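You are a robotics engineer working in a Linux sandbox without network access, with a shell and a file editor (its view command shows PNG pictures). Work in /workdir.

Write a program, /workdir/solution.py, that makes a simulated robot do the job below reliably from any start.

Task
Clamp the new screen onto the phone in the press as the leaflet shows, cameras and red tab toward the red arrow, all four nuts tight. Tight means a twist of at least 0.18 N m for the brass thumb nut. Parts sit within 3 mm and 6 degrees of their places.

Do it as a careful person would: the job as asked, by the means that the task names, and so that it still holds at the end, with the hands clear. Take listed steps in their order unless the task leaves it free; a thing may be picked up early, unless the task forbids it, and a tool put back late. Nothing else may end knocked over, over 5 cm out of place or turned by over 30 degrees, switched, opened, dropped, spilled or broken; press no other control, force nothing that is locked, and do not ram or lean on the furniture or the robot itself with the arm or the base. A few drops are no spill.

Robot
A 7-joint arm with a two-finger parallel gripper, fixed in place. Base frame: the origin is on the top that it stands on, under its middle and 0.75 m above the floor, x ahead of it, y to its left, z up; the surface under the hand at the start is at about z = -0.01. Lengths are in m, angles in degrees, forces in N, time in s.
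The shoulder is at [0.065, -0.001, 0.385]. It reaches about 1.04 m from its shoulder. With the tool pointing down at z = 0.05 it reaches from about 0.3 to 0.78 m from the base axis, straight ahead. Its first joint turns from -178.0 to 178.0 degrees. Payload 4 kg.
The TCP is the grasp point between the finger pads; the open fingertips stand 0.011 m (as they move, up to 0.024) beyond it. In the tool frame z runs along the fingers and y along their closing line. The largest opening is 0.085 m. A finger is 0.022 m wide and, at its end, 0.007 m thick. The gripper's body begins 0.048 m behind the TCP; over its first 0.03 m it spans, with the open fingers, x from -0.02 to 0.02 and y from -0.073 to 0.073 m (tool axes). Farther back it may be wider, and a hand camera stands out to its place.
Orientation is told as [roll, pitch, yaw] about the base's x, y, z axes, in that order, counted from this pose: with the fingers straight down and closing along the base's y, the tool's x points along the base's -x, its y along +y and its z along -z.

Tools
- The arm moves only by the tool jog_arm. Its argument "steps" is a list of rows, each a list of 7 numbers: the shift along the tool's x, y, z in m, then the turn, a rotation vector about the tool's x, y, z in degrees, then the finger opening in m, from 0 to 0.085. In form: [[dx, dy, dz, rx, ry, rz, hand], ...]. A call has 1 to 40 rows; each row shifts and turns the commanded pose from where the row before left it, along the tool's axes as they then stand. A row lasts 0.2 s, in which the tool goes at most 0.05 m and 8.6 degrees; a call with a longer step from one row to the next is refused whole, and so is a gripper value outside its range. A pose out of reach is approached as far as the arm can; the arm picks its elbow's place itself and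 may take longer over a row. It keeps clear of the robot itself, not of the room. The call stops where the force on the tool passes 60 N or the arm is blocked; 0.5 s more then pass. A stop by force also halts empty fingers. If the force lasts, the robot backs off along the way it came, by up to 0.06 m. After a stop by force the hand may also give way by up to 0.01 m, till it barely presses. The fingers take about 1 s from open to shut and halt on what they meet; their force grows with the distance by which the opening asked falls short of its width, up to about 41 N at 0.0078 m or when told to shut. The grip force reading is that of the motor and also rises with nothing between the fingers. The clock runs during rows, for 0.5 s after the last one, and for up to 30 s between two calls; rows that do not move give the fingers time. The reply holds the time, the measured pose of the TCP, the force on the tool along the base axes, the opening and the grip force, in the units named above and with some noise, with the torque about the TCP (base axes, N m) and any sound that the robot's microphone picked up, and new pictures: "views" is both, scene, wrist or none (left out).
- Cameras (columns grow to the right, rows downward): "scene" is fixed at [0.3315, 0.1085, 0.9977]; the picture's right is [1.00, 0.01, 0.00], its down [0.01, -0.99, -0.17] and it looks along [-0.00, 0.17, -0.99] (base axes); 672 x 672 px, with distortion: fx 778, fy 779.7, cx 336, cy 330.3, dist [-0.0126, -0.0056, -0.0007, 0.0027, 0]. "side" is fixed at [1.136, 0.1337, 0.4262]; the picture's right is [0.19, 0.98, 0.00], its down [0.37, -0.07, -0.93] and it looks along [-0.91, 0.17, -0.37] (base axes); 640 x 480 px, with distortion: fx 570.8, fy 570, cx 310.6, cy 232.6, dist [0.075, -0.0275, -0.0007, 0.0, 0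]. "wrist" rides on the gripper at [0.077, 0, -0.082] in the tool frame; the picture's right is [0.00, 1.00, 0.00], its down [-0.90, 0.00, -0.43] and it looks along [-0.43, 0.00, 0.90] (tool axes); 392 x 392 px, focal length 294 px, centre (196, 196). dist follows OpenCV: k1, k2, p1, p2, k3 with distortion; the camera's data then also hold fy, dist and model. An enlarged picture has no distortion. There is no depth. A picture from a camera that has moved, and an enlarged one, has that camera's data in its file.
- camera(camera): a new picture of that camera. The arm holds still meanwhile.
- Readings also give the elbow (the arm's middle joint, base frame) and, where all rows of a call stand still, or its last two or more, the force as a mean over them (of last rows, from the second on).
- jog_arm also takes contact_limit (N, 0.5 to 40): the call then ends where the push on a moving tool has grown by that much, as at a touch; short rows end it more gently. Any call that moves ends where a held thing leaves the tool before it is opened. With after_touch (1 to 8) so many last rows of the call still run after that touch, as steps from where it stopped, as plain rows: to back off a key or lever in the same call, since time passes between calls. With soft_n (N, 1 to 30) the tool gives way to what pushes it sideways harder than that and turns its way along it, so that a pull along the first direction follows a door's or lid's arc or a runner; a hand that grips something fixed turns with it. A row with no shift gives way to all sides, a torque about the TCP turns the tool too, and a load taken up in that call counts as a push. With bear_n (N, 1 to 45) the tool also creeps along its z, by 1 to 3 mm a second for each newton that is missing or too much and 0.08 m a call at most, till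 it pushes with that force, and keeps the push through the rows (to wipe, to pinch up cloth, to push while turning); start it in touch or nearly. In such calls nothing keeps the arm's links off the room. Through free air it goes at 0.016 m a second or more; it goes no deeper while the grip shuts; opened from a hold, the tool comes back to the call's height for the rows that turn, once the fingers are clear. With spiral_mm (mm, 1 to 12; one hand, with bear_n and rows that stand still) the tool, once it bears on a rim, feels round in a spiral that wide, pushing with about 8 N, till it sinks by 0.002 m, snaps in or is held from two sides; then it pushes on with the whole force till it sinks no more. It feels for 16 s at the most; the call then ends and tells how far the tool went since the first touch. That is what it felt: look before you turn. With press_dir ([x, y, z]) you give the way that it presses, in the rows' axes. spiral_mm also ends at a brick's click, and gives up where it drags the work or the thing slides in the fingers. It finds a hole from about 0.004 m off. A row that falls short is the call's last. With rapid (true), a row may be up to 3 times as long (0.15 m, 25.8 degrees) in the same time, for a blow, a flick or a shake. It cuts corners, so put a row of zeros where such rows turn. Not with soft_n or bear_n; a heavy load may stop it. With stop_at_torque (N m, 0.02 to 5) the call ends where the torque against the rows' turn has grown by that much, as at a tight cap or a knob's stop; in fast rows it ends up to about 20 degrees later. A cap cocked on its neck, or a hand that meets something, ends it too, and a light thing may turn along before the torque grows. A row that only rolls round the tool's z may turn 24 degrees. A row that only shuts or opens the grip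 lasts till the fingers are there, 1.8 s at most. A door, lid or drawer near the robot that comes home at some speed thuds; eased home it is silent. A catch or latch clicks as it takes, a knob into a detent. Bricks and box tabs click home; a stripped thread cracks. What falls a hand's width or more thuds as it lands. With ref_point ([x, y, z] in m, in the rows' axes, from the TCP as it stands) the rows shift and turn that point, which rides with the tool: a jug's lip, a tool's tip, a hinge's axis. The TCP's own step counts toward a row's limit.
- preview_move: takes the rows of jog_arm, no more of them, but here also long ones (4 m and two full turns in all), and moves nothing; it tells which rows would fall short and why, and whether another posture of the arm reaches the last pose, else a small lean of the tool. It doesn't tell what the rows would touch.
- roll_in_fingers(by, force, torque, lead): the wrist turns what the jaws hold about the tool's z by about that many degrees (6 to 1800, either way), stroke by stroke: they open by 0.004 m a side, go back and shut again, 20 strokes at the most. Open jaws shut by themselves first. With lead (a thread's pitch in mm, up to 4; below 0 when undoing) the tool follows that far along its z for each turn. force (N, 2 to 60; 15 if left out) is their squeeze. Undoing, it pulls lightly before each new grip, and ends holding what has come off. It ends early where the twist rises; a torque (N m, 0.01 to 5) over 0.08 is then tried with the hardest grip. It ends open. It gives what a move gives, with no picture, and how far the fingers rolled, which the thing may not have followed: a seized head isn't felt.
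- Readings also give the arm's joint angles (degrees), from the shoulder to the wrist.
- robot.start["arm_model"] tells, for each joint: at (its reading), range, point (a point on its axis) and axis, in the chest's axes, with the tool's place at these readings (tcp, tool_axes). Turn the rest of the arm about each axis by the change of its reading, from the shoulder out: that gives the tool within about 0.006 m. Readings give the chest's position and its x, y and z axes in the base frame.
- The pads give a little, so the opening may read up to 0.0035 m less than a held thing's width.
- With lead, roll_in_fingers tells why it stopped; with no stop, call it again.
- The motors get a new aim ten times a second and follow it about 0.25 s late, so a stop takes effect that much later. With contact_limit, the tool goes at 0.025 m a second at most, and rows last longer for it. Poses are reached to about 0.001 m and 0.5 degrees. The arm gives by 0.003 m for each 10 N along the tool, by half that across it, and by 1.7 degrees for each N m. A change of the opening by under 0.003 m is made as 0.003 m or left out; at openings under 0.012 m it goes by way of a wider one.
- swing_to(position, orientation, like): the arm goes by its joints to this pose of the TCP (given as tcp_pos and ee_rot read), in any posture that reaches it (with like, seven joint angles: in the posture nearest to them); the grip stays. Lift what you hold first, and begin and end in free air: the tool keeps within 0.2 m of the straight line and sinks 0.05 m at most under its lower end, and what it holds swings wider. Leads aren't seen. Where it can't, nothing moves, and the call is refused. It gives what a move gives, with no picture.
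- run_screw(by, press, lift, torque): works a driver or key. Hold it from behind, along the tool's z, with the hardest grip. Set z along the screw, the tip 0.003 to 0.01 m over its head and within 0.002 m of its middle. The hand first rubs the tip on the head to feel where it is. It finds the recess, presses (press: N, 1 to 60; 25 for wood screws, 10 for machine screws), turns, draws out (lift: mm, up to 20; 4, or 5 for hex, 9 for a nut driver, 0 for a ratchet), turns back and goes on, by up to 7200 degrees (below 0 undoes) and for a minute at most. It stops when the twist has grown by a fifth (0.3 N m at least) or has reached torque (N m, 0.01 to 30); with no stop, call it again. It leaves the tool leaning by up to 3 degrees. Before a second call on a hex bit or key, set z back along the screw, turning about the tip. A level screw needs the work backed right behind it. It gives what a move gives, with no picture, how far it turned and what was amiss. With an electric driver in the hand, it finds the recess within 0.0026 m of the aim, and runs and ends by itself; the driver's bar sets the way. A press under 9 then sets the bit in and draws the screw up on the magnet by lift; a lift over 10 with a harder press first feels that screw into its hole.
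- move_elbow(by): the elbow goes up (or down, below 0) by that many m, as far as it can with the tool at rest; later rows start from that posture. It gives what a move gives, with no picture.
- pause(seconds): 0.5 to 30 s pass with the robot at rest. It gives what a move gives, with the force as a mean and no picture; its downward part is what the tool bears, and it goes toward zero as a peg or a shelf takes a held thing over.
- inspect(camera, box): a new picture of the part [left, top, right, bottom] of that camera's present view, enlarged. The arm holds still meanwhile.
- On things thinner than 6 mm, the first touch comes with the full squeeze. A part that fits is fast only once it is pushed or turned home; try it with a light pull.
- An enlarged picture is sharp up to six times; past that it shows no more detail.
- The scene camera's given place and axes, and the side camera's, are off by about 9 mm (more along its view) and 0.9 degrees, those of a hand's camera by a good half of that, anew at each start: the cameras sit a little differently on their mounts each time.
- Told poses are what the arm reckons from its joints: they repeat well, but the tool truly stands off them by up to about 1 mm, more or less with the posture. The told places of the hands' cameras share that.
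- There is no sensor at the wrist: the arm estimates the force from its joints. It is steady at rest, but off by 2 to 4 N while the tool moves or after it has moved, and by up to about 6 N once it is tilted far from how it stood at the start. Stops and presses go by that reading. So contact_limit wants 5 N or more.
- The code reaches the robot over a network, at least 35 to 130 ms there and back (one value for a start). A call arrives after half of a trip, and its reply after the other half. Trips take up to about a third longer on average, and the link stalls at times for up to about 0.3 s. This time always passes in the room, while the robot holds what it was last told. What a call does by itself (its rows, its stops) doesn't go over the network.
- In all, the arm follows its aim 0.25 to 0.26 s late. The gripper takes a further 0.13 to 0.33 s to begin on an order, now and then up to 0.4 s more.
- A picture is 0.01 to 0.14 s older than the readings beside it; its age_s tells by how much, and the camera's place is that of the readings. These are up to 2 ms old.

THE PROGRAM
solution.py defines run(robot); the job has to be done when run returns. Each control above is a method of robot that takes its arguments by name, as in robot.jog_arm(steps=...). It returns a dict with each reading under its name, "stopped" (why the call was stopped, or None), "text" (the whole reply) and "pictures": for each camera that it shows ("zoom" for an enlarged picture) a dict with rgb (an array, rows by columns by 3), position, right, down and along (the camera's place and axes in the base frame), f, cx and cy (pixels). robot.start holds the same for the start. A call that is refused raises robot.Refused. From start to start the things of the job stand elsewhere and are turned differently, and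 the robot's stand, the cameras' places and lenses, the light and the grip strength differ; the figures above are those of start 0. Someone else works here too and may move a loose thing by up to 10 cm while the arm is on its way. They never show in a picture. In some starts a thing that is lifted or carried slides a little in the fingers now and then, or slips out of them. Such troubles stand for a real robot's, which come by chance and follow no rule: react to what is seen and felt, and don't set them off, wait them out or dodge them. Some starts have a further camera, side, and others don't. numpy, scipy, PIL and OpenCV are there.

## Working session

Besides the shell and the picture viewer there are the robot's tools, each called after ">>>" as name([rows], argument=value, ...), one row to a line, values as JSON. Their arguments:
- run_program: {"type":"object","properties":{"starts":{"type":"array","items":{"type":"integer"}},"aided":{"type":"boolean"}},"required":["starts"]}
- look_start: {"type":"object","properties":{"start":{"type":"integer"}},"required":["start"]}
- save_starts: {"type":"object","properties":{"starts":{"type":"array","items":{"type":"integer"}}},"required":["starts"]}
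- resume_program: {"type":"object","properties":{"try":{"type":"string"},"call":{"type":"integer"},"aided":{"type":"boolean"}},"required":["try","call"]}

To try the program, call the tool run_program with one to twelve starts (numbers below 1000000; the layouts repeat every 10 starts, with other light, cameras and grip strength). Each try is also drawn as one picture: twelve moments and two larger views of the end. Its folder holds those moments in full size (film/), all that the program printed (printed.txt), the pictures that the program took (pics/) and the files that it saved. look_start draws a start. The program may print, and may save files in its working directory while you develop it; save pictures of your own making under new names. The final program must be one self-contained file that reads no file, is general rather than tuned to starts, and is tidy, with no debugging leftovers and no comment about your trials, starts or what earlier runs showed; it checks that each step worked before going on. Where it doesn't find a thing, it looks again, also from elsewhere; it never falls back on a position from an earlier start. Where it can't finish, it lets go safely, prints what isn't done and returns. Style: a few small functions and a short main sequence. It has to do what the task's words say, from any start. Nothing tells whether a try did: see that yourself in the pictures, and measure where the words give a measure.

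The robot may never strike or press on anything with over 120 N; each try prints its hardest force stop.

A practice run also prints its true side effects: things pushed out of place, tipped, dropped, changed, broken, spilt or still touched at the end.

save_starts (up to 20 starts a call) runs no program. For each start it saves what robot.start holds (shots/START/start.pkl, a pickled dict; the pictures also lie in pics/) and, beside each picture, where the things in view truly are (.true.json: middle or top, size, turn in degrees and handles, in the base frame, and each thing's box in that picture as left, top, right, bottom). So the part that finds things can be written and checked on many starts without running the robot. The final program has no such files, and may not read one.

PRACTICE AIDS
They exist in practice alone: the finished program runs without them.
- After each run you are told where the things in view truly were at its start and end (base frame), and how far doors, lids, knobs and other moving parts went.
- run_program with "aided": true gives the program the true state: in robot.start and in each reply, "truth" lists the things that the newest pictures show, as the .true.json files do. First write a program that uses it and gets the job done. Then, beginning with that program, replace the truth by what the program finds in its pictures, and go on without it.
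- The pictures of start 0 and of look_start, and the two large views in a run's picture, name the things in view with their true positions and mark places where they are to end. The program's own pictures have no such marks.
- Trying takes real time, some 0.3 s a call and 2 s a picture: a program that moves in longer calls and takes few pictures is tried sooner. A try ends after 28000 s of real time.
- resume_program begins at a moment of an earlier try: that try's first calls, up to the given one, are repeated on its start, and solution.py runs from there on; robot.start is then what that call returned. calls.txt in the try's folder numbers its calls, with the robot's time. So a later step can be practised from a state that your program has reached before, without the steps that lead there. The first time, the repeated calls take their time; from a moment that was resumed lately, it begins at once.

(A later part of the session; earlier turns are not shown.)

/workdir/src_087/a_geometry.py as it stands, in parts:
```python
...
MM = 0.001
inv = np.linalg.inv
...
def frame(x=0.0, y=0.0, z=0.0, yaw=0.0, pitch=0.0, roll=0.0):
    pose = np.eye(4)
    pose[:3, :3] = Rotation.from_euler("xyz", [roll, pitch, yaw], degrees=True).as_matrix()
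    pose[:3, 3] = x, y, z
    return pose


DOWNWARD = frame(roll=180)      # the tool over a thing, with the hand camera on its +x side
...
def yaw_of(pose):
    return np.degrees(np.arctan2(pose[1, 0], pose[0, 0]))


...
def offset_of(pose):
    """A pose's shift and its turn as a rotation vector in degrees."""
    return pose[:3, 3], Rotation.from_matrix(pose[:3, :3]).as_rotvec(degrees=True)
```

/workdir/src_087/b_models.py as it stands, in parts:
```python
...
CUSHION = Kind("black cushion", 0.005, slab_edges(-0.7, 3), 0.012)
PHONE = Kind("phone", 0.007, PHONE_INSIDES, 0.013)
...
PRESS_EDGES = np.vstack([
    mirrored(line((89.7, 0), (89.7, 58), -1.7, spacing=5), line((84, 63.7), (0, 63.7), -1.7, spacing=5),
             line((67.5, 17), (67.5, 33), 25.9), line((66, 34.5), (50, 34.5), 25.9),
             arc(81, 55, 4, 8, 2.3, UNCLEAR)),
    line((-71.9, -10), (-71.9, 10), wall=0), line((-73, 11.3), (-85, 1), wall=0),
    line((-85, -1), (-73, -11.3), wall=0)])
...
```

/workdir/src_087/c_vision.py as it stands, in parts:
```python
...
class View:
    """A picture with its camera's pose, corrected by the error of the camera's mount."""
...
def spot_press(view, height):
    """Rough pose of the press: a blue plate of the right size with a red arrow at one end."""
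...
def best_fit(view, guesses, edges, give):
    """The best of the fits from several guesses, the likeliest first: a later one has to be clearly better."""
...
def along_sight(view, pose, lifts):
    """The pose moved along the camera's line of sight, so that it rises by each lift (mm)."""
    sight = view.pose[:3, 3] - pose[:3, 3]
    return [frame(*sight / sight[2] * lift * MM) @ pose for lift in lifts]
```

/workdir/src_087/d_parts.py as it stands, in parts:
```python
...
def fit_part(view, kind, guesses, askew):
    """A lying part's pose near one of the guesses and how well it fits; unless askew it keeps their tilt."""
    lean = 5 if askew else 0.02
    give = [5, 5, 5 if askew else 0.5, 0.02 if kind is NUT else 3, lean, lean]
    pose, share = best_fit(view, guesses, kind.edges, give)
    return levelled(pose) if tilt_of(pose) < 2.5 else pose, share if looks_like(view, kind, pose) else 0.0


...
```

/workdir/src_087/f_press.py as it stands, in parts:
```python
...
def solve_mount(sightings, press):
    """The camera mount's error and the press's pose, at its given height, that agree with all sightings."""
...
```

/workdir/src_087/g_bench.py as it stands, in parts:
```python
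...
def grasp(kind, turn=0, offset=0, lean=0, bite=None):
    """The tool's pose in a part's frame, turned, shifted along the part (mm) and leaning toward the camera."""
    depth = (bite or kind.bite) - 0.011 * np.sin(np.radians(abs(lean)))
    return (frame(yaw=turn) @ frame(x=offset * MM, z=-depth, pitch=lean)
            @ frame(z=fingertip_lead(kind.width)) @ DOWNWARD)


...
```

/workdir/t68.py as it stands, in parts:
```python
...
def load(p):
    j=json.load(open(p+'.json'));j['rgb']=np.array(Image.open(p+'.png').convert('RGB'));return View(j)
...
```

```bash
cd /workdir && cat src/a_geometry.py src/b_models.py src/c_vision.py src/f_press.py
```

```text
"""Clamp a new screen onto a phone in the screen press.

Poses are 4 x 4 matrices in the base frame. A thing's frame has its origin in the middle of
its top face, z up and x along its length; the press's x points away from its red arrow.
"""
import contextlib
import itertools
import re
from dataclasses import dataclass

import cv2
import numpy as np
from scipy.ndimage import shift
from scipy.optimize import least_squares
from scipy.spatial.transform import Rotation

MM = 0.001
inv = np.linalg.inv


class Trouble(Exception):
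    """A step could not be done."""


class Lost(Trouble):
    """A part is nowhere to be seen."""


# ---------------------------------------------------------------- poses

def frame(x=0.0, y=0.0, z=0.0, yaw=0.0, pitch=0.0, roll=0.0):
    pose = np.eye(4)
    pose[:3, :3] = Rotation.from_euler("xyz", [roll, pitch, yaw], degrees=True).as_matrix()
    pose[:3, 3] = x, y, z
    return pose


DOWNWARD = frame(roll=180)      # the tool over a thing, with the hand camera on its +x side


def carry(pose, points):
    return np.asarray(points) @ pose[:3, :3].T + pose[:3, 3]


def wrap(angle):
    return (angle + 180) % 360 - 180


def yaw_of(pose):
    return np.degrees(np.arctan2(pose[1, 0], pose[0, 0]))


def tilt_of(pose):
    return np.degrees(np.arccos(min(1.0, abs(pose[2, 2]))))


def apart(a, b):
    """Level distance between two poses."""
    return np.hypot(*(a[:2, 3] - b[:2, 3]))


def at_height(pose, z):
    moved = pose.copy()
    moved[2, 3] = z
    return moved


def raised(pose, by):
    return at_height(pose, pose[2, 3] + by)


def levelled(pose):
    return frame(*pose[:3, 3], yaw_of(pose))


def offset_of(pose):
    """A pose's shift and its turn as a rotation vector in degrees."""
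    return pose[:3, 3], Rotation.from_matrix(pose[:3, :3]).as_rotvec(degrees=True)


# ---------------------------------------------------------------- shapes of the things
# An outline is a table of edge points: x, y, z, the outward normal, and the height of the wall
# below. A wall that faces the camera is seen by its foot, or left out if its height is UNCLEAR.

UNCLEAR = np.nan


def line(start, end, z=0.0, wall=UNCLEAR, spacing=2.5):
    """Edge points between two corners, taken anticlockwise; sizes in mm."""
    start, end = np.array(start, float), np.array(end, float)
    length = np.hypot(*(end - start))
    dx, dy = (end - start) / length
    count = max(2, round(length / spacing))
    return np.array([[*(start + (end - start) * (k + 0.5) / count) * MM, z * MM, dy, -dx, wall * MM]
                     for k in range(count)])


def arc(x, y, radius, count, z=0.0, wall=0.0, span=360):
    angles = np.radians((np.arange(count) + 0.5) * span / count)
    return np.array([[(x + radius * c) * MM, (y + radius * s) * MM, z * MM, c, s, wall * MM]
                     for c, s in zip(np.cos(angles), np.sin(angles))])


def mirrored(*edges):
    """A whole outline from its quarter."""
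    quarter = np.vstack(edges)
    return np.vstack([quarter * [sx, sy, 1, sx, sy, 1] for sx in (1, -1) for sy in (1, -1)])


def slab_edges(z, wall):
    return mirrored(line((62, 0), (62, 22), z, wall, 1.5), arc(55, 22, 7, 4, z, wall, span=90),
                    line((55, 29), (0, 29), z, wall))


@dataclass(frozen=True, eq=False)
class Kind:
    name: str
    thickness: float
    edges: np.ndarray
    bite: float                 # how far below its top the fingertips take it
    length: float = 0.124
    width: float = 0.058
    rest: float = 0.010         # how high over the table it is laid out
    play: float = 0.0045        # how far its width between the fingers may be off
    least_share: float = 0.7    # how much of its outline has to show


# The phone's shiny rim gives no sure edge, so it is known by its label, battery, chip and camera lenses.
PHONE_LENSES = [(-38.4, 1.7, 4.4), (-31.4, 13.9, 4.4), (-44.9, 16.0, 3.3)]      # x, y, radius in mm
PHONE_INSIDES = np.vstack([
    line((0, 14), (0, 2), 0, 0, 1.5), line((1, 1.5), (30, 1.5), 0, 0), line((30, 14.6), (1, 14.6), 0, 0),
    line((30, 23.3), (-19, 23.3), -1.1, 0), line((12, -22), (31, -22), -1.1, 0),
    line((52.9, -21), (52.9, -9), -2.5, 0, 1), *(arc(*lens, 14, -0.4) for lens in PHONE_LENSES)])

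SCREEN_TAB = frame(x=-0.0474)
TAB_EDGES = mirrored(line((5, 0), (5, 7.5), 0, 0, 1), line((4.5, 8.1), (0, 8.1), 0, 0, 1))
TAB_EDGES[:, 0] += SCREEN_TAB[0, 3]

# Close up, a held cushion's end wall shows its top edge beside its foot; with both, neither is taken for the other.
HELD_CUSHION_EDGES = np.vstack([slab_edges(-0.7, 3), mirrored(line((62, 0), (62, 22), -0.3, 0, 1.5))])

CUSHION = Kind("black cushion", 0.005, slab_edges(-0.7, 3), 0.012)
PHONE = Kind("phone", 0.007, PHONE_INSIDES, 0.013)
SCREEN = Kind("new screen", 0.003, np.vstack([slab_edges(-0.3, 0.5), TAB_EDGES]), 0.010)
PAD = Kind("orange pad", 0.006, slab_edges(-0.7, 0), 0.012)
PLATE = Kind("pressure plate", 0.010, slab_edges(-1, 0), 0.0115)
BAR = Kind("clamp bar", 0.010, mirrored(line((59, 0), (59, 8), -0.5, 0, 1), line((58, 8.8), (0, 8.8), -0.5, 0),
                                        arc(48, 0, 4.2, 14, span=180)), 0.015, 0.118, 0.018)
TUMBLED_BAR = Kind("clamp bar", 0.015, BAR.edges, 0.013, BAR.length, 0.015, 0.0, 0.007)     # rolled by any angle
NUT = Kind("thumb nut", 0.016, np.vstack([arc(0, 0, 12.7, 40), arc(0, 0, 12.7, 24, wall=11), arc(0, 0, 3.2, 16)]),
           0.014, 0.025, 0.025, 0.0, least_share=0.55)
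TUMBLED_NUT = Kind("thumb nut", 0.019, NUT.edges, 0.017, 0.021, 0.021, 0.0, 0.007)          # on its side or head
NUT_SOLIDS = np.array([np.vstack([arc(0, 0, radius, 24, z)[:, :3] for z in ends])           # its head and its boss
                       for radius, ends in ((12.5, (8, -3)), (8, (-3, -8)))])

PRESS_EDGES = np.vstack([
    mirrored(line((89.7, 0), (89.7, 58), -1.7, spacing=5), line((84, 63.7), (0, 63.7), -1.7, spacing=5),
             line((67.5, 17), (67.5, 33), 25.9), line((66, 34.5), (50, 34.5), 25.9),
             arc(81, 55, 4, 8, 2.3, UNCLEAR)),
    line((-71.9, -10), (-71.9, 10), wall=0), line((-73, 11.3), (-85, 1), wall=0),
    line((-85, -1), (-73, -11.3), wall=0)])
BED_HEIGHT = 0.016                      # over the table; the heights below are over the bed
GUIDE_TOP, STACK_TOP, THREAD_START, STUD_TOP = 0.026, 0.031, 0.0465, 0.053
STUD_X, STUD_Y = 0.038, 0.048
STUD_POINTS = np.vstack([arc(sx * 38, sy * 48, 3, 6, z)[:, :3] for sx in (1, -1) for sy in (1, -1) for z in (35, 53)])
PITCH = 1.0                             # mm


# ---------------------------------------------------------------- pictures

class View:
    """A picture with its camera's pose, corrected by the error of the camera's mount."""

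    def __init__(self, picture, mount=np.eye(4)):
        self.told = np.eye(4)
        self.told[:3] = np.column_stack([picture[k] for k in ("right", "down", "along", "position")])
        self.pose = self.told @ mount
        self.lens = np.array([[picture["f"], 0, picture["cx"]],
                              [0, picture.get("fy", picture["f"]), picture["cy"]], [0, 0, 1.0]])
        self.rgb = np.asarray(picture["rgb"], np.float32)
        if picture.get("dist") is not None:
            self.rgb = cv2.undistort(self.rgb, self.lens, np.asarray(picture["dist"], float))

    def project(self, points):
        rays = carry(inv(self.pose), points) @ self.lens.T
        return rays[..., :2] / np.maximum(rays[..., 2:], 1e-6)

    def sample(self, pixels):
        """Colours at a 2-D array of pixels; NaN outside the picture."""
        return cv2.remap(self.rgb, pixels.astype(np.float32), None, cv2.INTER_LINEAR,
                         borderValue=(np.nan,) * 3)

    def plan(self, pose, half_x, half_y, step):
        """The plane of a pose as seen from straight above, and the places of its cells."""
        x, y = np.meshgrid(np.arange(-half_x, half_x + step / 2, step),
                           np.arange(-half_y, half_y + step / 2, step))
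        places = carry(pose, np.dstack([x, y, np.zeros_like(x)]))
        return self.sample(self.project(places)), places

    def pixel_at(self, pose):
        """The size of a pixel at a pose's distance."""
        return np.linalg.norm(self.pose[:3, 3] - pose[:3, 3]) / self.lens[0, 0]

    def apart(self, a, b):
        """Distance between two poses across the line of sight."""
        return np.linalg.norm(self.project(a[:3, 3]) - self.project(b[:3, 3])) * self.pixel_at(a)


def is_red(rgb):
    red, green, blue = np.moveaxis(rgb, -1, 0)
    return (red > 1.5 * np.maximum(green, blue) + 10) & (blue + 5 > 0.6 * green)


def oblongs(mask, plane, step):
    """Pose, length and width of each well-filled oblong patch in a square plan of a plane."""
    for contour in cv2.findContours(np.uint8(mask), cv2.RETR_EXTERNAL, cv2.CHAIN_APPROX_SIMPLE)[0]:
        middle, sides, angle = cv2.minAreaRect(contour)
        if cv2.contourArea(contour) > 0.75 * sides[0] * sides[1]:
            x, y = (np.array(middle) - (len(mask) - 1) / 2) * step
            yaw = wrap(2 * angle + 180 * (sides[0] < sides[1])) / 2
            yield plane @ frame(x, y, 0, yaw), max(sides) * step, min(sides) * step


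def shows_arrow(view, press):
    """Whether a patch much redder than the blue plate lies where the press's arrow belongs."""
    red, green, blue = np.moveaxis(view.plan(press @ frame(x=-0.077), 0.012, 0.014, MM)[0], 2, 0)
    redness = np.nan_to_num((red + blue - 2 * green) / (red + blue + 2 * green + 20))
    return np.percentile(redness, 92) > max(0, np.median(redness)) + 0.08


def spot_press(view, height):
    """Rough pose of the press: a blue plate of the right size with a red arrow at one end."""
    plane, camera = frame(*view.pose[:2, 3], height), view.pose[:3, 3]
    rgb = view.plan(plane, 0.75, 0.75, 2 * MM)[0]
    blueness = (rgb[..., 2] - rgb[..., 0]) / (rgb[..., 2] + rgb[..., 0] + 10)
    best, best_error = None, 0.3
    for threshold in (0.03, 0.08, 0.15, 0.22):
        blue = cv2.morphologyEx(np.uint8(blueness > threshold), cv2.MORPH_OPEN, np.ones((2, 2)))
        for patch, length, width in oblongs(blue, plane, 2 * MM):
            if not 0.14 < length < 0.22:
                continue
            scale = length / 0.180
            error = abs(scale - 1) + 2 * abs(width / scale / 0.128 - 1)
            for end in (0, 180):
                pose = frame(*camera + (patch[:3, 3] - camera) / scale, yaw_of(patch) + end)
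                if error < best_error and shows_arrow(view, pose):
                    best, best_error = pose, error
    return best


def find_edges(view, pose, edges, reach):
    """Look across each visible model edge, within reach (m), for the sharpest change of colour.

    Returns the model points, the picture's normals there, the pixels found and their contrast.
    """
    facing = np.sum((carry(inv(pose), view.pose[:3, 3])[:2] - edges[:, :2]) * edges[:, 3:5], axis=1) > 0
    model = edges[:, :3] - np.outer(np.where(facing, edges[:, 5], 0), [0, 0, 1])
    clear = np.isfinite(model[:, 2])
    model, outward = model[clear], edges[clear, 3:5] @ pose[:3, :2].T
    points = carry(pose, model)
    pixels = view.project(points)
    along = view.project(points + MM * np.cross(pose[:3, 2], outward)) - pixels
    normals = along[:, ::-1] * [1, -1] / np.linalg.norm(along, axis=1, keepdims=True)
    span = max(3.0, reach / view.pixel_at(pose))
    offsets = np.arange(-span - 1, span + 1.25, 0.5)
    across = pixels[:, None] + offsets[:, None] * normals[:, None]
    profile = np.mean([view.sample(across + k * along[:, None]) for k in (-0.6, 0, 0.6)], axis=0)
    contrast = np.linalg.norm(profile[:, 3:] - profile[:, :-3], axis=2)
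    offsets = (offsets[3:] + offsets[:-3]) / 2
    use = np.isfinite(contrast).all(axis=1)
    contrast = contrast[use]
    peak = 1 + np.argmax((contrast * np.exp(-(offsets / span) ** 2))[:, 1:-1], axis=1)
    before, top, after = (contrast[np.arange(len(peak)), peak + k] for k in (-1, 0, 1))
    offset = offsets[peak] + 0.5 * np.clip((after - before) / (4 * top - 2 * before - 2 * after + 1e-6), -1, 1)
    return model[use], normals[use], pixels[use] + offset[:, None] * normals[use], top


def nudged(pose, change):
    """A pose shifted (mm) and turned (degrees: yaw, pitch, roll) in its own frame."""
    return pose @ frame(*np.multiply(change[:3], MM), *change[3:])


def fit_outline(view, pose, edges, give, reaches=(4, 3, 2, 1.2, 0.8)):
    """Fit an outline to a picture; give says how far each of nudged's six values may stray.

    Returns the pose and the share of the visible outline that lies on an edge in the picture.
    """
    change, share, pixel = np.zeros(6), 0.0, view.pixel_at(pose) / MM
    for reach in reaches:
        points, normals, found, contrast = find_edges(view, nudged(pose, change), edges, reach * MM)
        if len(points) < len(edges) / 4:
            return pose, 0.0
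        weight = np.minimum(contrast / 20, 1)

        def misses(change):
            seen = view.project(carry(nudged(pose, change), points))
            return np.sum((seen - found) * normals, axis=1) * pixel

        def residuals(change):
            off = misses(change) / (reach / 3)
            return np.r_[weight * off / (1 + off ** 2) ** 0.4, change / give]

        change = least_squares(residuals, change, max_nfev=20).x
        share = np.mean((np.abs(misses(change)) < max(0.45, 0.6 * pixel)) & (contrast > 8))
    return nudged(pose, change), share


def best_fit(view, guesses, edges, give):
    """The best of the fits from several guesses, the likeliest first: a later one has to be clearly better."""
    best, best_share = guesses[0], 0.0
    for guess in guesses:
        pose, share = fit_outline(view, guess, edges, give)
        if share > best_share + 0.02:
            best, best_share = pose, share
        if best_share > 0.95:
            break
    return best, best_share


def along_sight(view, pose, lifts):
    """The pose moved along the camera's line of sight, so that it rises by each lift (mm)."""
    sight = view.pose[:3, 3] - pose[:3, 3]
    return [frame(*sight / sight[2] * lift * MM) @ pose for lift in lifts]


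# ---------------------------------------------------------------- finding the press

FAR_STATIONS = [(0, 0), (-80, 0), (0, -0.075), (100, 0), (0, 0.06), (45, -0.04), (-45, 0.04), (20, 0)]  # turn, shift
NEAR_TURNS = [90, -80, 0, 45, -45, 20]


def viewpoint(target, heading, height):
    """The tool pose from which the camera looks steeply down on a target; it leans back for a far one."""
    lean = -12 if np.hypot(*target[:2, 3]) > 0.62 else 0
    return frame(*target[:3, 3], heading, lean) @ frame(x=0.3 * height - 0.055, z=height) @ DOWNWARD


def survey(arm):
    """Pictures from both cameras: at first as the arm stands, then as it turns, drawn in clear of the walls."""
    yield from (View(arm.robot.start["pictures"][camera]) for camera in ("scene", "wrist"))
    first = bearing(arm.pose)
    for turn in (0, 25, 50, 75, 40, 5, -25, -50):
        heading = np.clip(first - np.copysign(1, first) * turn, -90, 90)
        arm.travel(frame(x=0.06, yaw=heading) @ frame(x=0.33, z=0.38, pitch=-25) @ DOWNWARD, 0.32)
        yield View(arm.robot.camera(camera="scene")["pictures"]["scene"])
        yield arm.view()


def search_press(arm):
    for view in survey(arm):
        press = spot_press(view, 0.01)
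        if press is not None:
            return press
    raise Trouble("the press was not found")


def sight_press(arm, press, stations, count):
    """Picture the press from so many stations; returns each camera's told pose and the press as it saw it."""
    sightings = []
    for station in stations:
        arm.move(station, rest=2)
        view = arm.close_view(press, 0.115, 0.09) if sightings else arm.view()
        spotted = spot_press(view, press[2, 3])
        guesses = [press] + ([] if spotted is None else along_sight(view, spotted, range(0, 25, 5)))
        pose, share = best_fit(view, guesses, PRESS_EDGES, [5, 5, 10, 3, 1, 1])
        if share > 0.8:
            press = press if sightings else levelled(pose)
            sightings.append((view.told, inv(view.pose) @ pose))
        if len(sightings) == count:
            return sightings
    raise Trouble("the press could not be measured")


def solve_mount(sightings, press):
    """The camera mount's error and the press's pose, at its given height, that agree with all sightings."""
    def rays(pose):
        points = carry(pose, PRESS_EDGES[::4, :3])
        return points[:, :2] / points[:, 2:]

    def unpack(values):
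        return nudged(np.eye(4), values[:6]), nudged(press, [*values[6:8], 0, values[8], 0, 0])

    def misses(values):
        mount, pose = unpack(values)
        return np.ravel([rays(inv(told @ mount) @ pose) - rays(seen) for told, seen in sightings]) / MM

    return unpack(least_squares(misses, np.zeros(9)).x)


def touch_press(arm, press):
    """Pictures from upright poses leave the height open: settle it by a light touch."""
    arm.opening = 0.058
    tool = press @ frame(z=fingertip_lead(arm.opening)) @ DOWNWARD
    arm.travel(raised(tool, 0.03), tool[2, 3] + 0.12)
    if arm.lower(raised(tool, -0.035), step=3 * MM):
        raise Trouble("the press's bed was not where it was seen")
    press = raised(press, arm.pose[2, 3] - tool[2, 3])
    arm.rise(press[2, 3] + 0.1)
    arm.opening = 0.085
    return press


def measure_press(arm, press):
    """Measure the press, and with it how the hand camera really sits, from several sides, far and near."""
    arm.travel(viewpoint(press, yaw_of(press), 0.3), 0.32)
    far = sight_press(arm, press, [viewpoint(press @ frame(y=aside), yaw_of(press) + turn, 0.19)
                                   for turn, aside in FAR_STATIONS], 5)
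    press = touch_press(arm, solve_mount(far, levelled(np.matmul(*far[0])))[1])
    arm.mount, press = solve_mount(far, press)
    near = sight_press(arm, press, [press @ frame(z=0.1, yaw=turn) @ DOWNWARD for turn in NEAR_TURNS], 3)
    arm.mount, press = solve_mount(far + near, press)
    return press
```

```bash
cd /workdir && cat sheet.py debug.py lib.py; ls runs/088_start231 runs/088_start231/pics | head -40; head -60 runs/088_start231/calls.txt; tail -30 runs/088_start228/calls.txt
```

```text
import sys, glob, os
from PIL import Image, ImageDraw
def sheet(d, out, lo=0, hi=10**6, size=118, cols=13):
    times = {int(l.split()[0]): l.split()[1] for l in open(d + '/calls.txt')}
    fs = [f for f in sorted(glob.glob(d + '/pics/*_zoom.png') + glob.glob(d + '/pics/*_wrist.png')) if lo <= int(os.path.basename(f)[:3]) <= hi]
    W = Image.new('RGB', (size * cols, size * ((len(fs) + cols - 1) // cols)))
    for i, f in enumerate(fs):
        m = Image.open(f).convert('RGB').resize((size, size), Image.LANCZOS)
        n = int(os.path.basename(f)[:3])
        dr = ImageDraw.Draw(m); dr.rectangle([0, 0, 70, 10], fill='black'); dr.text((1, 0), f'{n} {times.get(n, "")}', fill='white')
        W.paste(m, (i % cols * size, i // cols * size))
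    W.save(out)
if __name__ == '__main__':
    a = sys.argv
    sheet(a[1], a[2], *map(int, a[3:]))


# ================= DEV LOGGING =================
def _install():
    import pickle, functools
    np.set_printoptions(suppress=True, precision=1, linewidth=200)
    G = globals(); LOG = open('log.txt', 'w'); S = dict(arm=None, n=0, data=[]); G['_S'] = S
    def log(*a):
        t = S['arm'].reading['clock'] if S['arm'] else 0
        print(f'{t:6.1f}', *a, file=LOG, flush=True)
    G['_log'] = log
    def P(p): return f"({p[0,3]*1e3:.1f},{p[1,3]*1e3:.1f},{p[2,3]*1e3:.1f} y{yaw_of(p):.2f} t{tilt_of(p):.2f})" if p is not None else None
    def D(p): a, b = offset_of(p); return f"{a*1e3} {b}"
    def wrapf(owner, name, after):
        f = getattr(owner, name) if owner else G[name]
        @functools.wraps(f)
        def g(*a, **k):
            try: r = f(*a, **k)
            except Trouble as e:
                log('!!', name, e); raise
            after(r, *a, **k); return r
        if owner: setattr(owner, name, g)
        else: G[name] = g
    wrapf(Arm, '__init__', lambda r, s, robot: S.update(arm=s))
    def mv(r, s, goal, step, rest=0, **o):
        log('   mv', 'L' if o else ' ', P(goal), r, D(inv(goal) @ s.pose), np.int32(s.reading['joint angles']), np.array(s.reading['wrist_force']), s.reading['width'], s.reading['stopped'] or '')
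    wrapf(Arm, 'attempt', mv)
    wrapf(Arm, 'grip', lambda r, s, o: log('   grip', o, s.reading['width'], s.reading['gripper_force']))
    wrapf(Arm, 'reaches', lambda r, s, *g: r or log('   no reach', P(g[-1]), round(s.wrist_angle(g[-1]))))
    def bf(r, view, guesses, edges, give):
        pose = guesses[0]
        S['n'] += 1
        if r[1] > 0.7 or len(guesses) > 1: log('  fit', S['n'], P(r[0]), 'd', D(inv(pose) @ r[0]), f'share {r[1]:.2f}')
        if r[1] > 0.7 or len(guesses) > 1: S['data'].append(dict(n=S['n'], rgb=np.uint8(view.rgb.clip(0, 255)), pose=view.pose, told=view.told, lens=view.lens, guess=pose, fit=r[0], edges=edges, give=give, tool=S['arm'].pose))
    wrapf(None, 'best_fit', bf)
    wrapf(None, 'solve_mount', lambda r, s, p: log('MOUNT', D(r[0]), P(r[1]), [offset_of(inv(r[1]) @ t @ r[0] @ q)[0] * 1e3 for t, q in s]))
    wrapf(None, 'measure_press', lambda r, a, p: log('PRESS', P(r), D(a.mount)))
    wrapf(None, 'search', lambda r, b, k, fallen: log('FOUND', k.name, *map(P, r)))
    wrapf(None, 'pick_up', lambda r, b, k, *a: log('PICKED', k.name, P(b.arm.pose @ r), 'hold', D(r @ DOWNWARD)))
    wrapf(None, 'insert', lambda r, b, k, h, p: log('INSERTED', k.name))
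    wrapf(None, 'measure_hold', lambda r, a, k, h, **o: log('  HOLD', D(r @ DOWNWARD), 'at', P(a.pose @ r)))
    wrapf(None, 'lay_flat', lambda r, b, p: log('!! LAID FLAT', P(p)))
    wrapf(None, 'tip_nut', lambda r, b, p: log('!! TIPPED', P(p)))
    wrapf(None, 'tipping_poses', lambda r, b, p: log('  tipping at', *map(P, r)))
    wrapf(None, 'brass_spots', lambda r, v, c, rad: log('  brass', *map(P, r)))
    wrapf(None, 'match_tumbled_nut', lambda r, v, g: log('  match', P(g), P(r)))
    wrapf(None, 'shows_boss', lambda r, v, g, s: r and log('  upturned', P(g)))
    wrapf(None, 'red_strips', lambda r, v, c, rad: log('  strips', *map(P, r)))
    wrapf(None, 'make_room', lambda r, b, *a: log('!! ROOM'))
    wrapf(None, 'go_aside', lambda r, *a, **k: log('!! ASIDE'))
    wrapf(Arm, 'straighten', lambda r, s: abs(s.reading['joint angles'][4]) > 90 and log('!! FLIPPED', s.reading['joint angles']))
    wrapf(None, 'carry_in', lambda r, *a: None)
    wrapf(None, 'is_seated', lambda r, k, q, p: log('INPLACE' if r else '!! NOT IN PLACE', k.name, q is not None and D(inv(p) @ q)))
    wrapf(None, 'turn_nut', lambda r, b, n, by, squeeze, **k: log('TURNED', D(inv(b.press) @ n)[:20], round(by), r))
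    tk = Arm.take
    def take(s, r):
        tk(s, r)
        if 'fingers rolled' in r: log('  roll', P(s.pose), r['fingers rolled'], r.get('strokes'), r['width'], r['stopped'])
    Arm.take = take
    real = G['run']
    def run(robot):
        try: real(robot)
        finally:
            log('END'); pickle.dump(S['data'], open('fits.pkl', 'wb'))
    G['run'] = run
_install()
import glob
exec(''.join(open(f).read() for f in sorted(glob.glob('/workdir/src/[a-g]_*.py'))))
np.set_printoptions(suppress=True,precision=3,linewidth=170)
runs/088_start231:
calls.txt
film
film.png
pics
printed.txt
solution.py

runs/088_start231/pics:
000_scene.json
000_scene.png
000_side.json
000_side.png
000_wrist.json
000_wrist.png
006_wrist.json
006_wrist.png
009_zoom.json
009_zoom.png
011_zoom.json
011_zoom.png
014_zoom.json
014_zoom.png
016_zoom.json
016_zoom.png
024_wrist.json
024_wrist.png
027_zoom.json
027_zoom.png
029_zoom.json
029_zoom.png
034_wrist.json
034_wrist.png
035_zoom.json
035_zoom.png
039_zoom.json
039_zoom.png
049_zoom.json
049_zoom.png
053_zoom.json
1 1.7 s move_elbow
2 5.9 s jog_arm
3 6.9 s jog_arm
4 8.7 s jog_arm
5 8.8 s camera
6 12.4 s jog_arm
7 12.4 s inspect
8 15.6 s jog_arm
9 15.6 s inspect
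10 19.6 s jog_arm
11 19.7 s inspect
12 23.4 s jog_arm
13 23.5 s inspect
14 25.0 s jog_arm
15 26.6 s jog_arm
16 29.7 s jog_arm
17 31.3 s jog_arm
18 34.7 s jog_arm
19 34.8 s camera
20 40.2 s jog_arm
21 40.3 s inspect
22 43.4 s jog_arm
23 43.5 s inspect
24 44.7 s jog_arm
25 44.7 s preview_move
26 47.1 s jog_arm
27 47.2 s camera
28 48.2 s inspect
29 48.4 s preview_move
30 50.3 s jog_arm
31 51.7 s jog_arm
32 51.8 s inspect
33 52.8 s jog_arm
34 54.4 s jog_arm
35 55.2 s jog_arm
36 56.9 s jog_arm
37 58.1 s jog_arm
38 59.6 s jog_arm
39 61.2 s jog_arm
40 61.3 s inspect
41 64.2 s jog_arm
42 67.4 s jog_arm
43 67.5 s inspect
44 70.8 s jog_arm
45 72.4 s jog_arm
46 73.4 s jog_arm
47 73.5 s inspect
48 73.7 s preview_move
49 76.3 s jog_arm
50 76.4 s camera
51 79.0 s inspect
52 79.1 s preview_move
53 81.1 s jog_arm
54 82.6 s jog_arm
55 82.7 s inspect
56 83.8 s jog_arm
57 85.3 s jog_arm
58 86.1 s jog_arm
59 88.0 s jog_arm
60 89.2 s jog_arm
341 1050.2 s jog_arm
342 1051.2 s jog_arm
343 1052.8 s jog_arm
344 1104.8 s roll_in_fingers
345 1106.0 s jog_arm
346 1108.8 s jog_arm
347 1109.7 s jog_arm
348 1111.5 s jog_arm
349 1164.1 s roll_in_fingers
350 1165.2 s jog_arm
351 1168.6 s jog_arm
352 1169.6 s jog_arm
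353 1171.4 s jog_arm
354 1194.6 s roll_in_fingers
355 1195.8 s jog_arm
356 1197.7 s move_elbow
357 1202.0 s jog_arm
358 1203.1 s jog_arm
359 1204.9 s jog_arm
360 1224.8 s roll_in_fingers
361 1226.0 s jog_arm
362 1229.4 s jog_arm
363 1230.3 s jog_arm
364 1232.0 s jog_arm
365 1245.8 s roll_in_fingers
366 1247.0 s jog_arm
367 1248.4 s jog_arm
368 1249.4 s jog_arm
369 1250.7 s jog_arm
370 1252.5 s jog_arm
```

```bash
cd /workdir && python3 sheet.py runs/088_start231 v/a.png 30 140 196 7 && python3 sheet.py runs/088_start231 v/b.png 141 999 150 10; ls runs/088_start231/pics/*.png | wc -l; cat runs/088_start231/printed.txt
```

```text
91
Stopped because no loose phone was found. Not done: phone, screen, pad, plate, bars, nuts, tightening.
```

View /workdir/v/a.png

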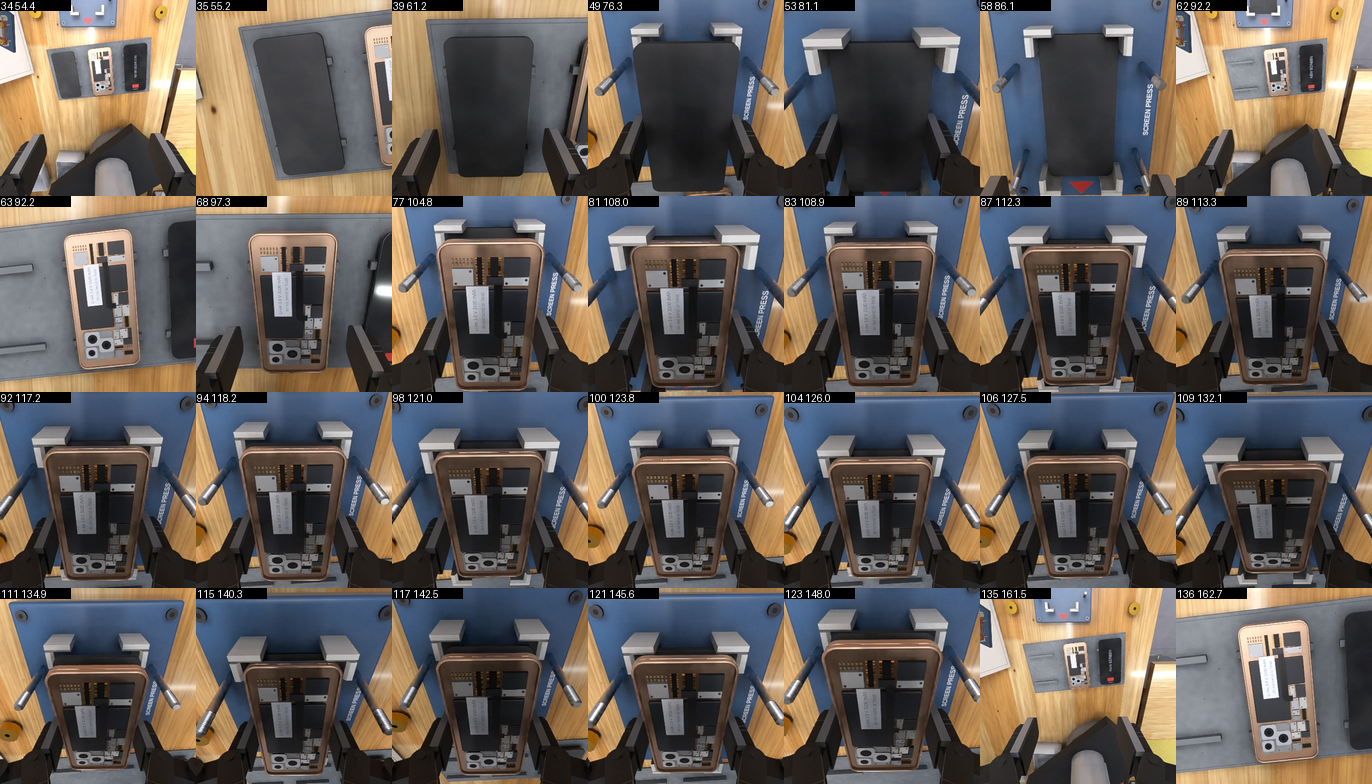

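View /workdir/v/b.png

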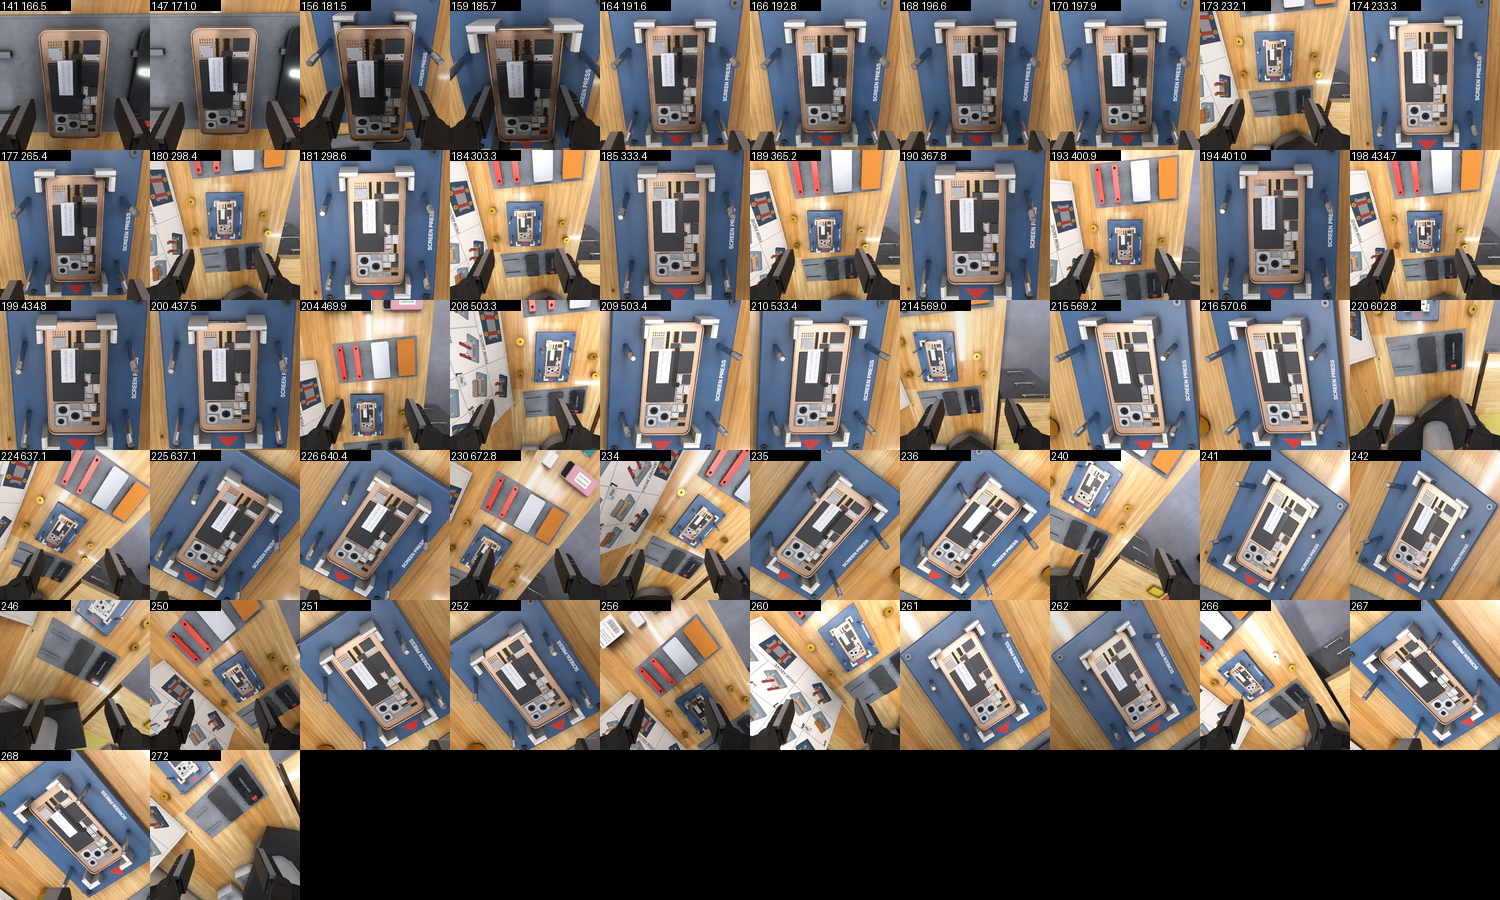

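```bash
cd /workdir && cat t72.py; sed -n 60,260p runs/088_start231/calls.txt | awk '{printf "%s:%s:%s  ", $1,$2,$4} END{print ""}'
```

```text
from lib import *
import json, sys
from PIL import Image
d='runs/084_start208/pics/'
def pic(n):
    f=glob.glob(d+f'{n:03d}_*.png')[0]; j=json.load(open(f[:-3]+'json')); j['rgb']=np.array(Image.open(f).convert('RGB')); return j
press=frame(0.421,-0.2793,0.016,-45)
S=[]
for n in (5,8,10,13,15,23,26,28):
    v=View(pic(n)); sp=spot_press(v,press[2,3])
    g=[press]+([] if sp is None else along_sight(v,sp,range(0,25,5)))
    p,s=best_fit(v,g,PRESS_EDGES,[5,5,10,3,1,1]); S.append((v.told,inv(v.pose)@p)); print(n,s)
mount,press=solve_mount(S,press); print(offset_of(mount),press[:3,3],yaw_of(press))
cam=np.eye(4); cam[:3]=np.column_stack([[0,1,0],[-0.9026,0,-0.4305],[-0.4305,0,0.9026],[0.077,0,-0.082]])
tiles=[]
for n in (49,53,56,60,62,109,112):
    v=View(pic(n),mount); tool=v.told@inv(cam)
    hold=inv(grasp(CUSHION))
    res=[]
    for pitch in [0,6,-6,12,-12,18,-18]:
        for z in (0,-4,-8,4):
            p,s=fit_outline(v,tool@hold@frame(z=z*MM,pitch=pitch),CUSHION.edges*[1,0.985,1,1,1,1],[3,0.7,5,0.3,3,0.02])
            a,b=offset_of(inv(tool@hold)@p); res.append((s,pitch,z,a*1e3,b,p))
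    print(n,'tool in press',*[x*k for x,k in zip(offset_of(inv(press)@tool@DOWNWARD),(1e3,1))])
    print('   first',res[0][:5])
    res.sort(key=lambda r:-r[0])
    for r in res[:3]: print('   ',r[:5],'in press',*[x*k for x,k in zip(offset_of(inv(press)@r[5]),(1e3,1))])
    im=np.uint8(v.rgb.clip(0,255)); im=cv2.resize(np.uint8(255*(im/255.)**0.5),None,fx=1.3,fy=1.3)
    for q in v.project(carry(res[0][5],CUSHION.edges[:,:3])): cv2.circle(im,tuple(np.int32(q*1.3+0.65)),1,(255,0,0),-1)
    tiles.append(cv2.resize(im,(510,510)))
Image.fromarray(np.vstack([np.hstack(tiles[:3]),np.hstack(tiles[3:6])])).save('v/a.png')
60:89.2:jog_arm  61:90.6:jog_arm  62:92.2:jog_arm  63:92.2:inspect  64:93.3:jog_arm  65:96.2:jog_arm  66:96.2:inspect  67:97.3:jog_arm  68:97.3:inspect  69:98.2:jog_arm  70:100.3:jog_arm  71:100.5:inspect  72:101.3:jog_arm  73:101.4:inspect  74:102.2:jog_arm  75:103.9:jog_arm  76:104.0:inspect  77:104.8:jog_arm  78:104.9:inspect  79:105.7:jog_arm  80:107.9:jog_arm  81:108.0:inspect  82:108.8:jog_arm  83:108.9:inspect  84:109.7:jog_arm  85:111.4:jog_arm  86:111.5:inspect  87:112.3:jog_arm  88:112.4:inspect  89:113.3:jog_arm  90:115.7:jog_arm  91:115.8:inspect  92:117.2:jog_arm  93:117.3:inspect  94:118.2:jog_arm  95:119.9:jog_arm  96:120.0:inspect  97:121.0:jog_arm  98:121.0:inspect  99:122.1:jog_arm  100:123.8:jog_arm  101:123.8:inspect  102:124.6:jog_arm  103:124.7:inspect  104:126.0:preview_move  105:126.1:preview_move  106:127.5:jog_arm  107:129.4:jog_arm  108:131.1:jog_arm  109:132.1:jog_arm  110:133.3:jog_arm  111:134.9:jog_arm  112:134.9:preview_move  113:136.9:jog_arm  114:137.0:camera  115:140.3:inspect  116:140.6:preview_move  117:142.5:jog_arm  118:143.9:jog_arm  119:144.0:inspect  120:144.2:preview_move  121:145.6:jog_arm  122:146.6:jog_arm  123:148.0:jog_arm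  124:148.1:inspect  125:149.1:jog_arm  126:150.7:jog_arm  127:151.5:jog_arm  128:153.4:jog_arm  129:154.5:jog_arm  130:155.9:jog_arm  131:157.5:jog_arm  132:157.6:inspect  133:158.6:jog_arm  134:161.4:jog_arm  135:161.5:inspect  136:162.7:jog_arm  137:164.3:jog_arm  138:165.2:jog_arm  139:165.3:inspect  140:166.4:jog_arm  141:166.5:inspect  142:167.6:jog_arm  143:167.6:inspect  144:168.7:jog_arm  145:168.8:inspect  146:168.9:preview_move  147:171.0:jog_arm  148:171.1:camera  149:174.2:inspect  150:176.3:jog_arm  151:176.4:inspect  152:176.6:preview_move  153:178.6:jog_arm  154:178.7:camera  155:181.3:inspect  156:181.5:preview_move  157:182.5:jog_arm  158:182.5:camera  159:185.7:inspect  160:185.9:preview_move  161:186.9:jog_arm  162:187.0:camera  163:191.3:inspect  164:191.6:preview_move  165:192.8:jog_arm  166:192.8:camera  167:196.4:inspect  168:196.6:preview_move  169:197.8:jog_arm  170:197.9:camera  171:201.9:inspect  172:232.0:inspect  173:232.1:preview_move  174:233.3:jog_arm  175:233.3:camera  176:263.4:preview_move  177:265.4:jog_arm  178:265.5:camera  179:268.4:inspect  180:298.4:inspect  181:298.6:preview_move  182:300.7:jog_arm  183:300.8:camera  184:303.3:inspect  185:333.4:inspect  186:333.5:preview_move  187:335.7:jog_arm  188:335.8:camera  189:365.2:preview_move  190:367.8:jog_arm  191:367.9:camera  192:370.8:inspect  193:400.9:inspect  194:401.0:preview_move  195:402.4:jog_arm  196:402.5:camera  197:432.6:preview_move  198:434.7:jog_arm  199:434.8:camera  200:437.5:inspect  201:467.6:inspect  202:467.6:preview_move  203:469.8:jog_arm  204:469.9:camera  205:470.9:inspect  206:501.0:inspect  207:501.1:preview_move  208:503.3:jog_arm  209:503.4:camera  210:533.4:preview_move  211:536.0:jog_arm  212:536.1:camera  213:538.9:inspect  214:569.0:inspect  215:569.2:preview_move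  216:570.6:jog_arm  217:570.6:camera  218:600.7:preview_move  219:602.7:jog_arm  220:602.8:camera  221:604.7:inspect  222:634.8:inspect  223:634.9:preview_move  224:637.1:jog_arm  225:637.1:camera  226:640.4:inspect  227:670.5:inspect  228:670.6:preview_move  229:672.8:jog_arm  230:672.8:camera  
```

```bash
cd /workdir && cat > t77.py <<'EOF'
from lib import *
import json, sys
from PIL import Image
d='runs/088_start231/pics/'
def pic(n):
    f=glob.glob(d+f'{n:03d}_*.png')[0]; j=json.load(open(f[:-3]+'json')); j['rgb']=np.array(Image.open(f).convert('RGB')); return j
press=frame(0.421,-0.2793,0.016,-45)
S=[]
for n in (6,9,11,14,16,24,27,29):
    v=View(pic(n)); sp=spot_press(v,press[2,3])
    g=[press]+([] if sp is None else along_sight(v,sp,range(0,25,5)))
    p,s=best_fit(v,g,PRESS_EDGES,[5,5,10,3,1,1]); S.append((v.told,inv(v.pose)@p)); print(n,s)
mount,press=solve_mount(S,press); print(offset_of(mount),press[:3,3],yaw_of(press))
cam=np.eye(4); cam[:3]=np.column_stack([[0,1,0],[-0.9026,0,-0.4305],[-0.4305,0,0.9026],[0.077,0,-0.082]])
F=lambda p: [np.round(x*k,1) for x,k in zip(offset_of(p),(1e3,1))]
v=View(pic(58),mount); print('cushion',F(inv(press)@fit_part(v,CUSHION,[press@frame(z=0.005)],False)[0]))
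tiles=[]
hold=inv(grasp(PHONE))
for n in (77,81,83,87,89,92,94,98,100,104,106,109):
    v=View(pic(n),mount); tool=v.told@inv(cam)
    guesses=[tool@hold@frame(z=z*MM,pitch=pitch) for pitch in [0,6,-6,12,-12,18,-18] for z in (0,-4,-8,4)]
    p,s=best_fit(v,guesses,PHONE.edges,[3,0.7,5,0.3,3,0.02]); hold=inv(tool)@p
    print(n,'tool',*F(inv(press)@tool@DOWNWARD),'hold',*F(hold@DOWNWARD),'part',*F(inv(press)@p),round(s,2))
    im=np.uint8(v.rgb.clip(0,255)); im=cv2.resize(np.uint8(255*(im/255.)**0.6),(510,510))
    tiles.append(im)
Image.fromarray(np.vstack([np.hstack(tiles[:3]),np.hstack(tiles[3:6])])).save('v/a.png')
EOF
python3 t77.py
```

```text
6 0.8545454545454545
9 0.987012987012987
11 0.6554621848739496
14 0.9612903225806452
16 0.9210526315789473
24 0.551948051948052
27 0.6580645161290323
29 0.8936170212765957
(array([ 0.002, -0.005, -0.004]), array([ 0.294, -0.711,  1.153])) [ 0.424 -0.277  0.016] -45.71003835375451
cushion [array([-0.4, -2. ,  5.5]), array([0., 0., 0.])]
77 tool [ 1.1 -4.  53.7] [ 0.  -0.1  0.9] hold [-1.3 -0.4  5.7] [-0.   0.   0.9] part [-0.2 -3.7 47.9] [ 0.  -0.1  0.1] 1.0
81 tool [ 0.8 -3.8 22.4] [ 0.  -0.   0.9] hold [-1.6 -0.3  5.4] [-0.   2.9  0.9] part [-0.7 -3.4 17. ] [ 0.  -2.9  0. ] 1.0
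83 tool [ 0.7 -3.6 49.7] [ 0.1 -0.1  0.9] hold [-1.6 -0.4  5.4] [-0.   2.9  0.9] part [-0.8 -3.3 44.3] [ 0.1 -3.   0. ] 1.0
87 tool [ 1.4 -3.1 31.5] [0.  2.6 0.9] hold [-1.8 -0.4  5.3] [-0.   5.2  0.9] part [-0.7 -2.8 26.3] [ 0.  -2.6 -0. ] 1.0
89 tool [ 1.1 -3.1 49.1] [0.1 2.6 0.9] hold [-1.9 -0.3  5.3] [-0.   5.2  0.9] part [-1.  -2.8 44. ] [ 0.  -2.6 -0. ] 1.0
92 tool [ 2.  -3.4 36. ] [-0.1  4.9  1. ] hold [-1.9 -0.3  5.2] [-0.   5.5  0.9] part [-0.3 -3.1 30.9] [-0.1 -0.6  0.1] 1.0
94 tool [ 1.6 -3.8 46.8] [0.1 5.2 1. ] hold [-1.9 -0.3  5.2] [-0.   5.5  0.9] part [-0.8 -3.4 41.9] [ 0.1 -0.3  0.1] 1.0
98 tool [ 2.  -3.  29.9] [-0.1  5.9  0.8] hold [-2.2 -0.3  5. ] [-0.1  8.8  0.9] part [-0.7 -2.7 25.2] [-0.1 -3.  -0.1] 1.0
100 tool [ 2.5 -3.6 49.7] [-0.1  5.8  0.6] hold [-2.2 -0.4  4.9] [-0.1  8.9  0.9] part [-0.2 -3.3 45. ] [-0.1 -3.1 -0.2] 1.0
104 tool [ 2.9 -3.  35.9] [-0.   8.6  0.8] hold [-2.2 -0.3  4.9] [-0.1  8.7  0.9] part [-0.  -2.7 31.4] [-0.1 -0.1 -0.1] 1.0
106 tool [ 2.8 -2.9 44.9] [-0.3  8.6  0.7] hold [-2.3 -0.4  4.9] [-0.1  8.7  0.9] part [-0.2 -2.6 40.3] [-0.3 -0.2 -0.1] 1.0
109 tool [ 2.6 -3.6 28.2] [0.1 8.8 0.9] hold [-2.8 -0.4  4.6] [-0.1 13.7  0.9] part [-0.9 -3.3 24.1] [ 0.1 -4.9 -0.1] 1.0
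```

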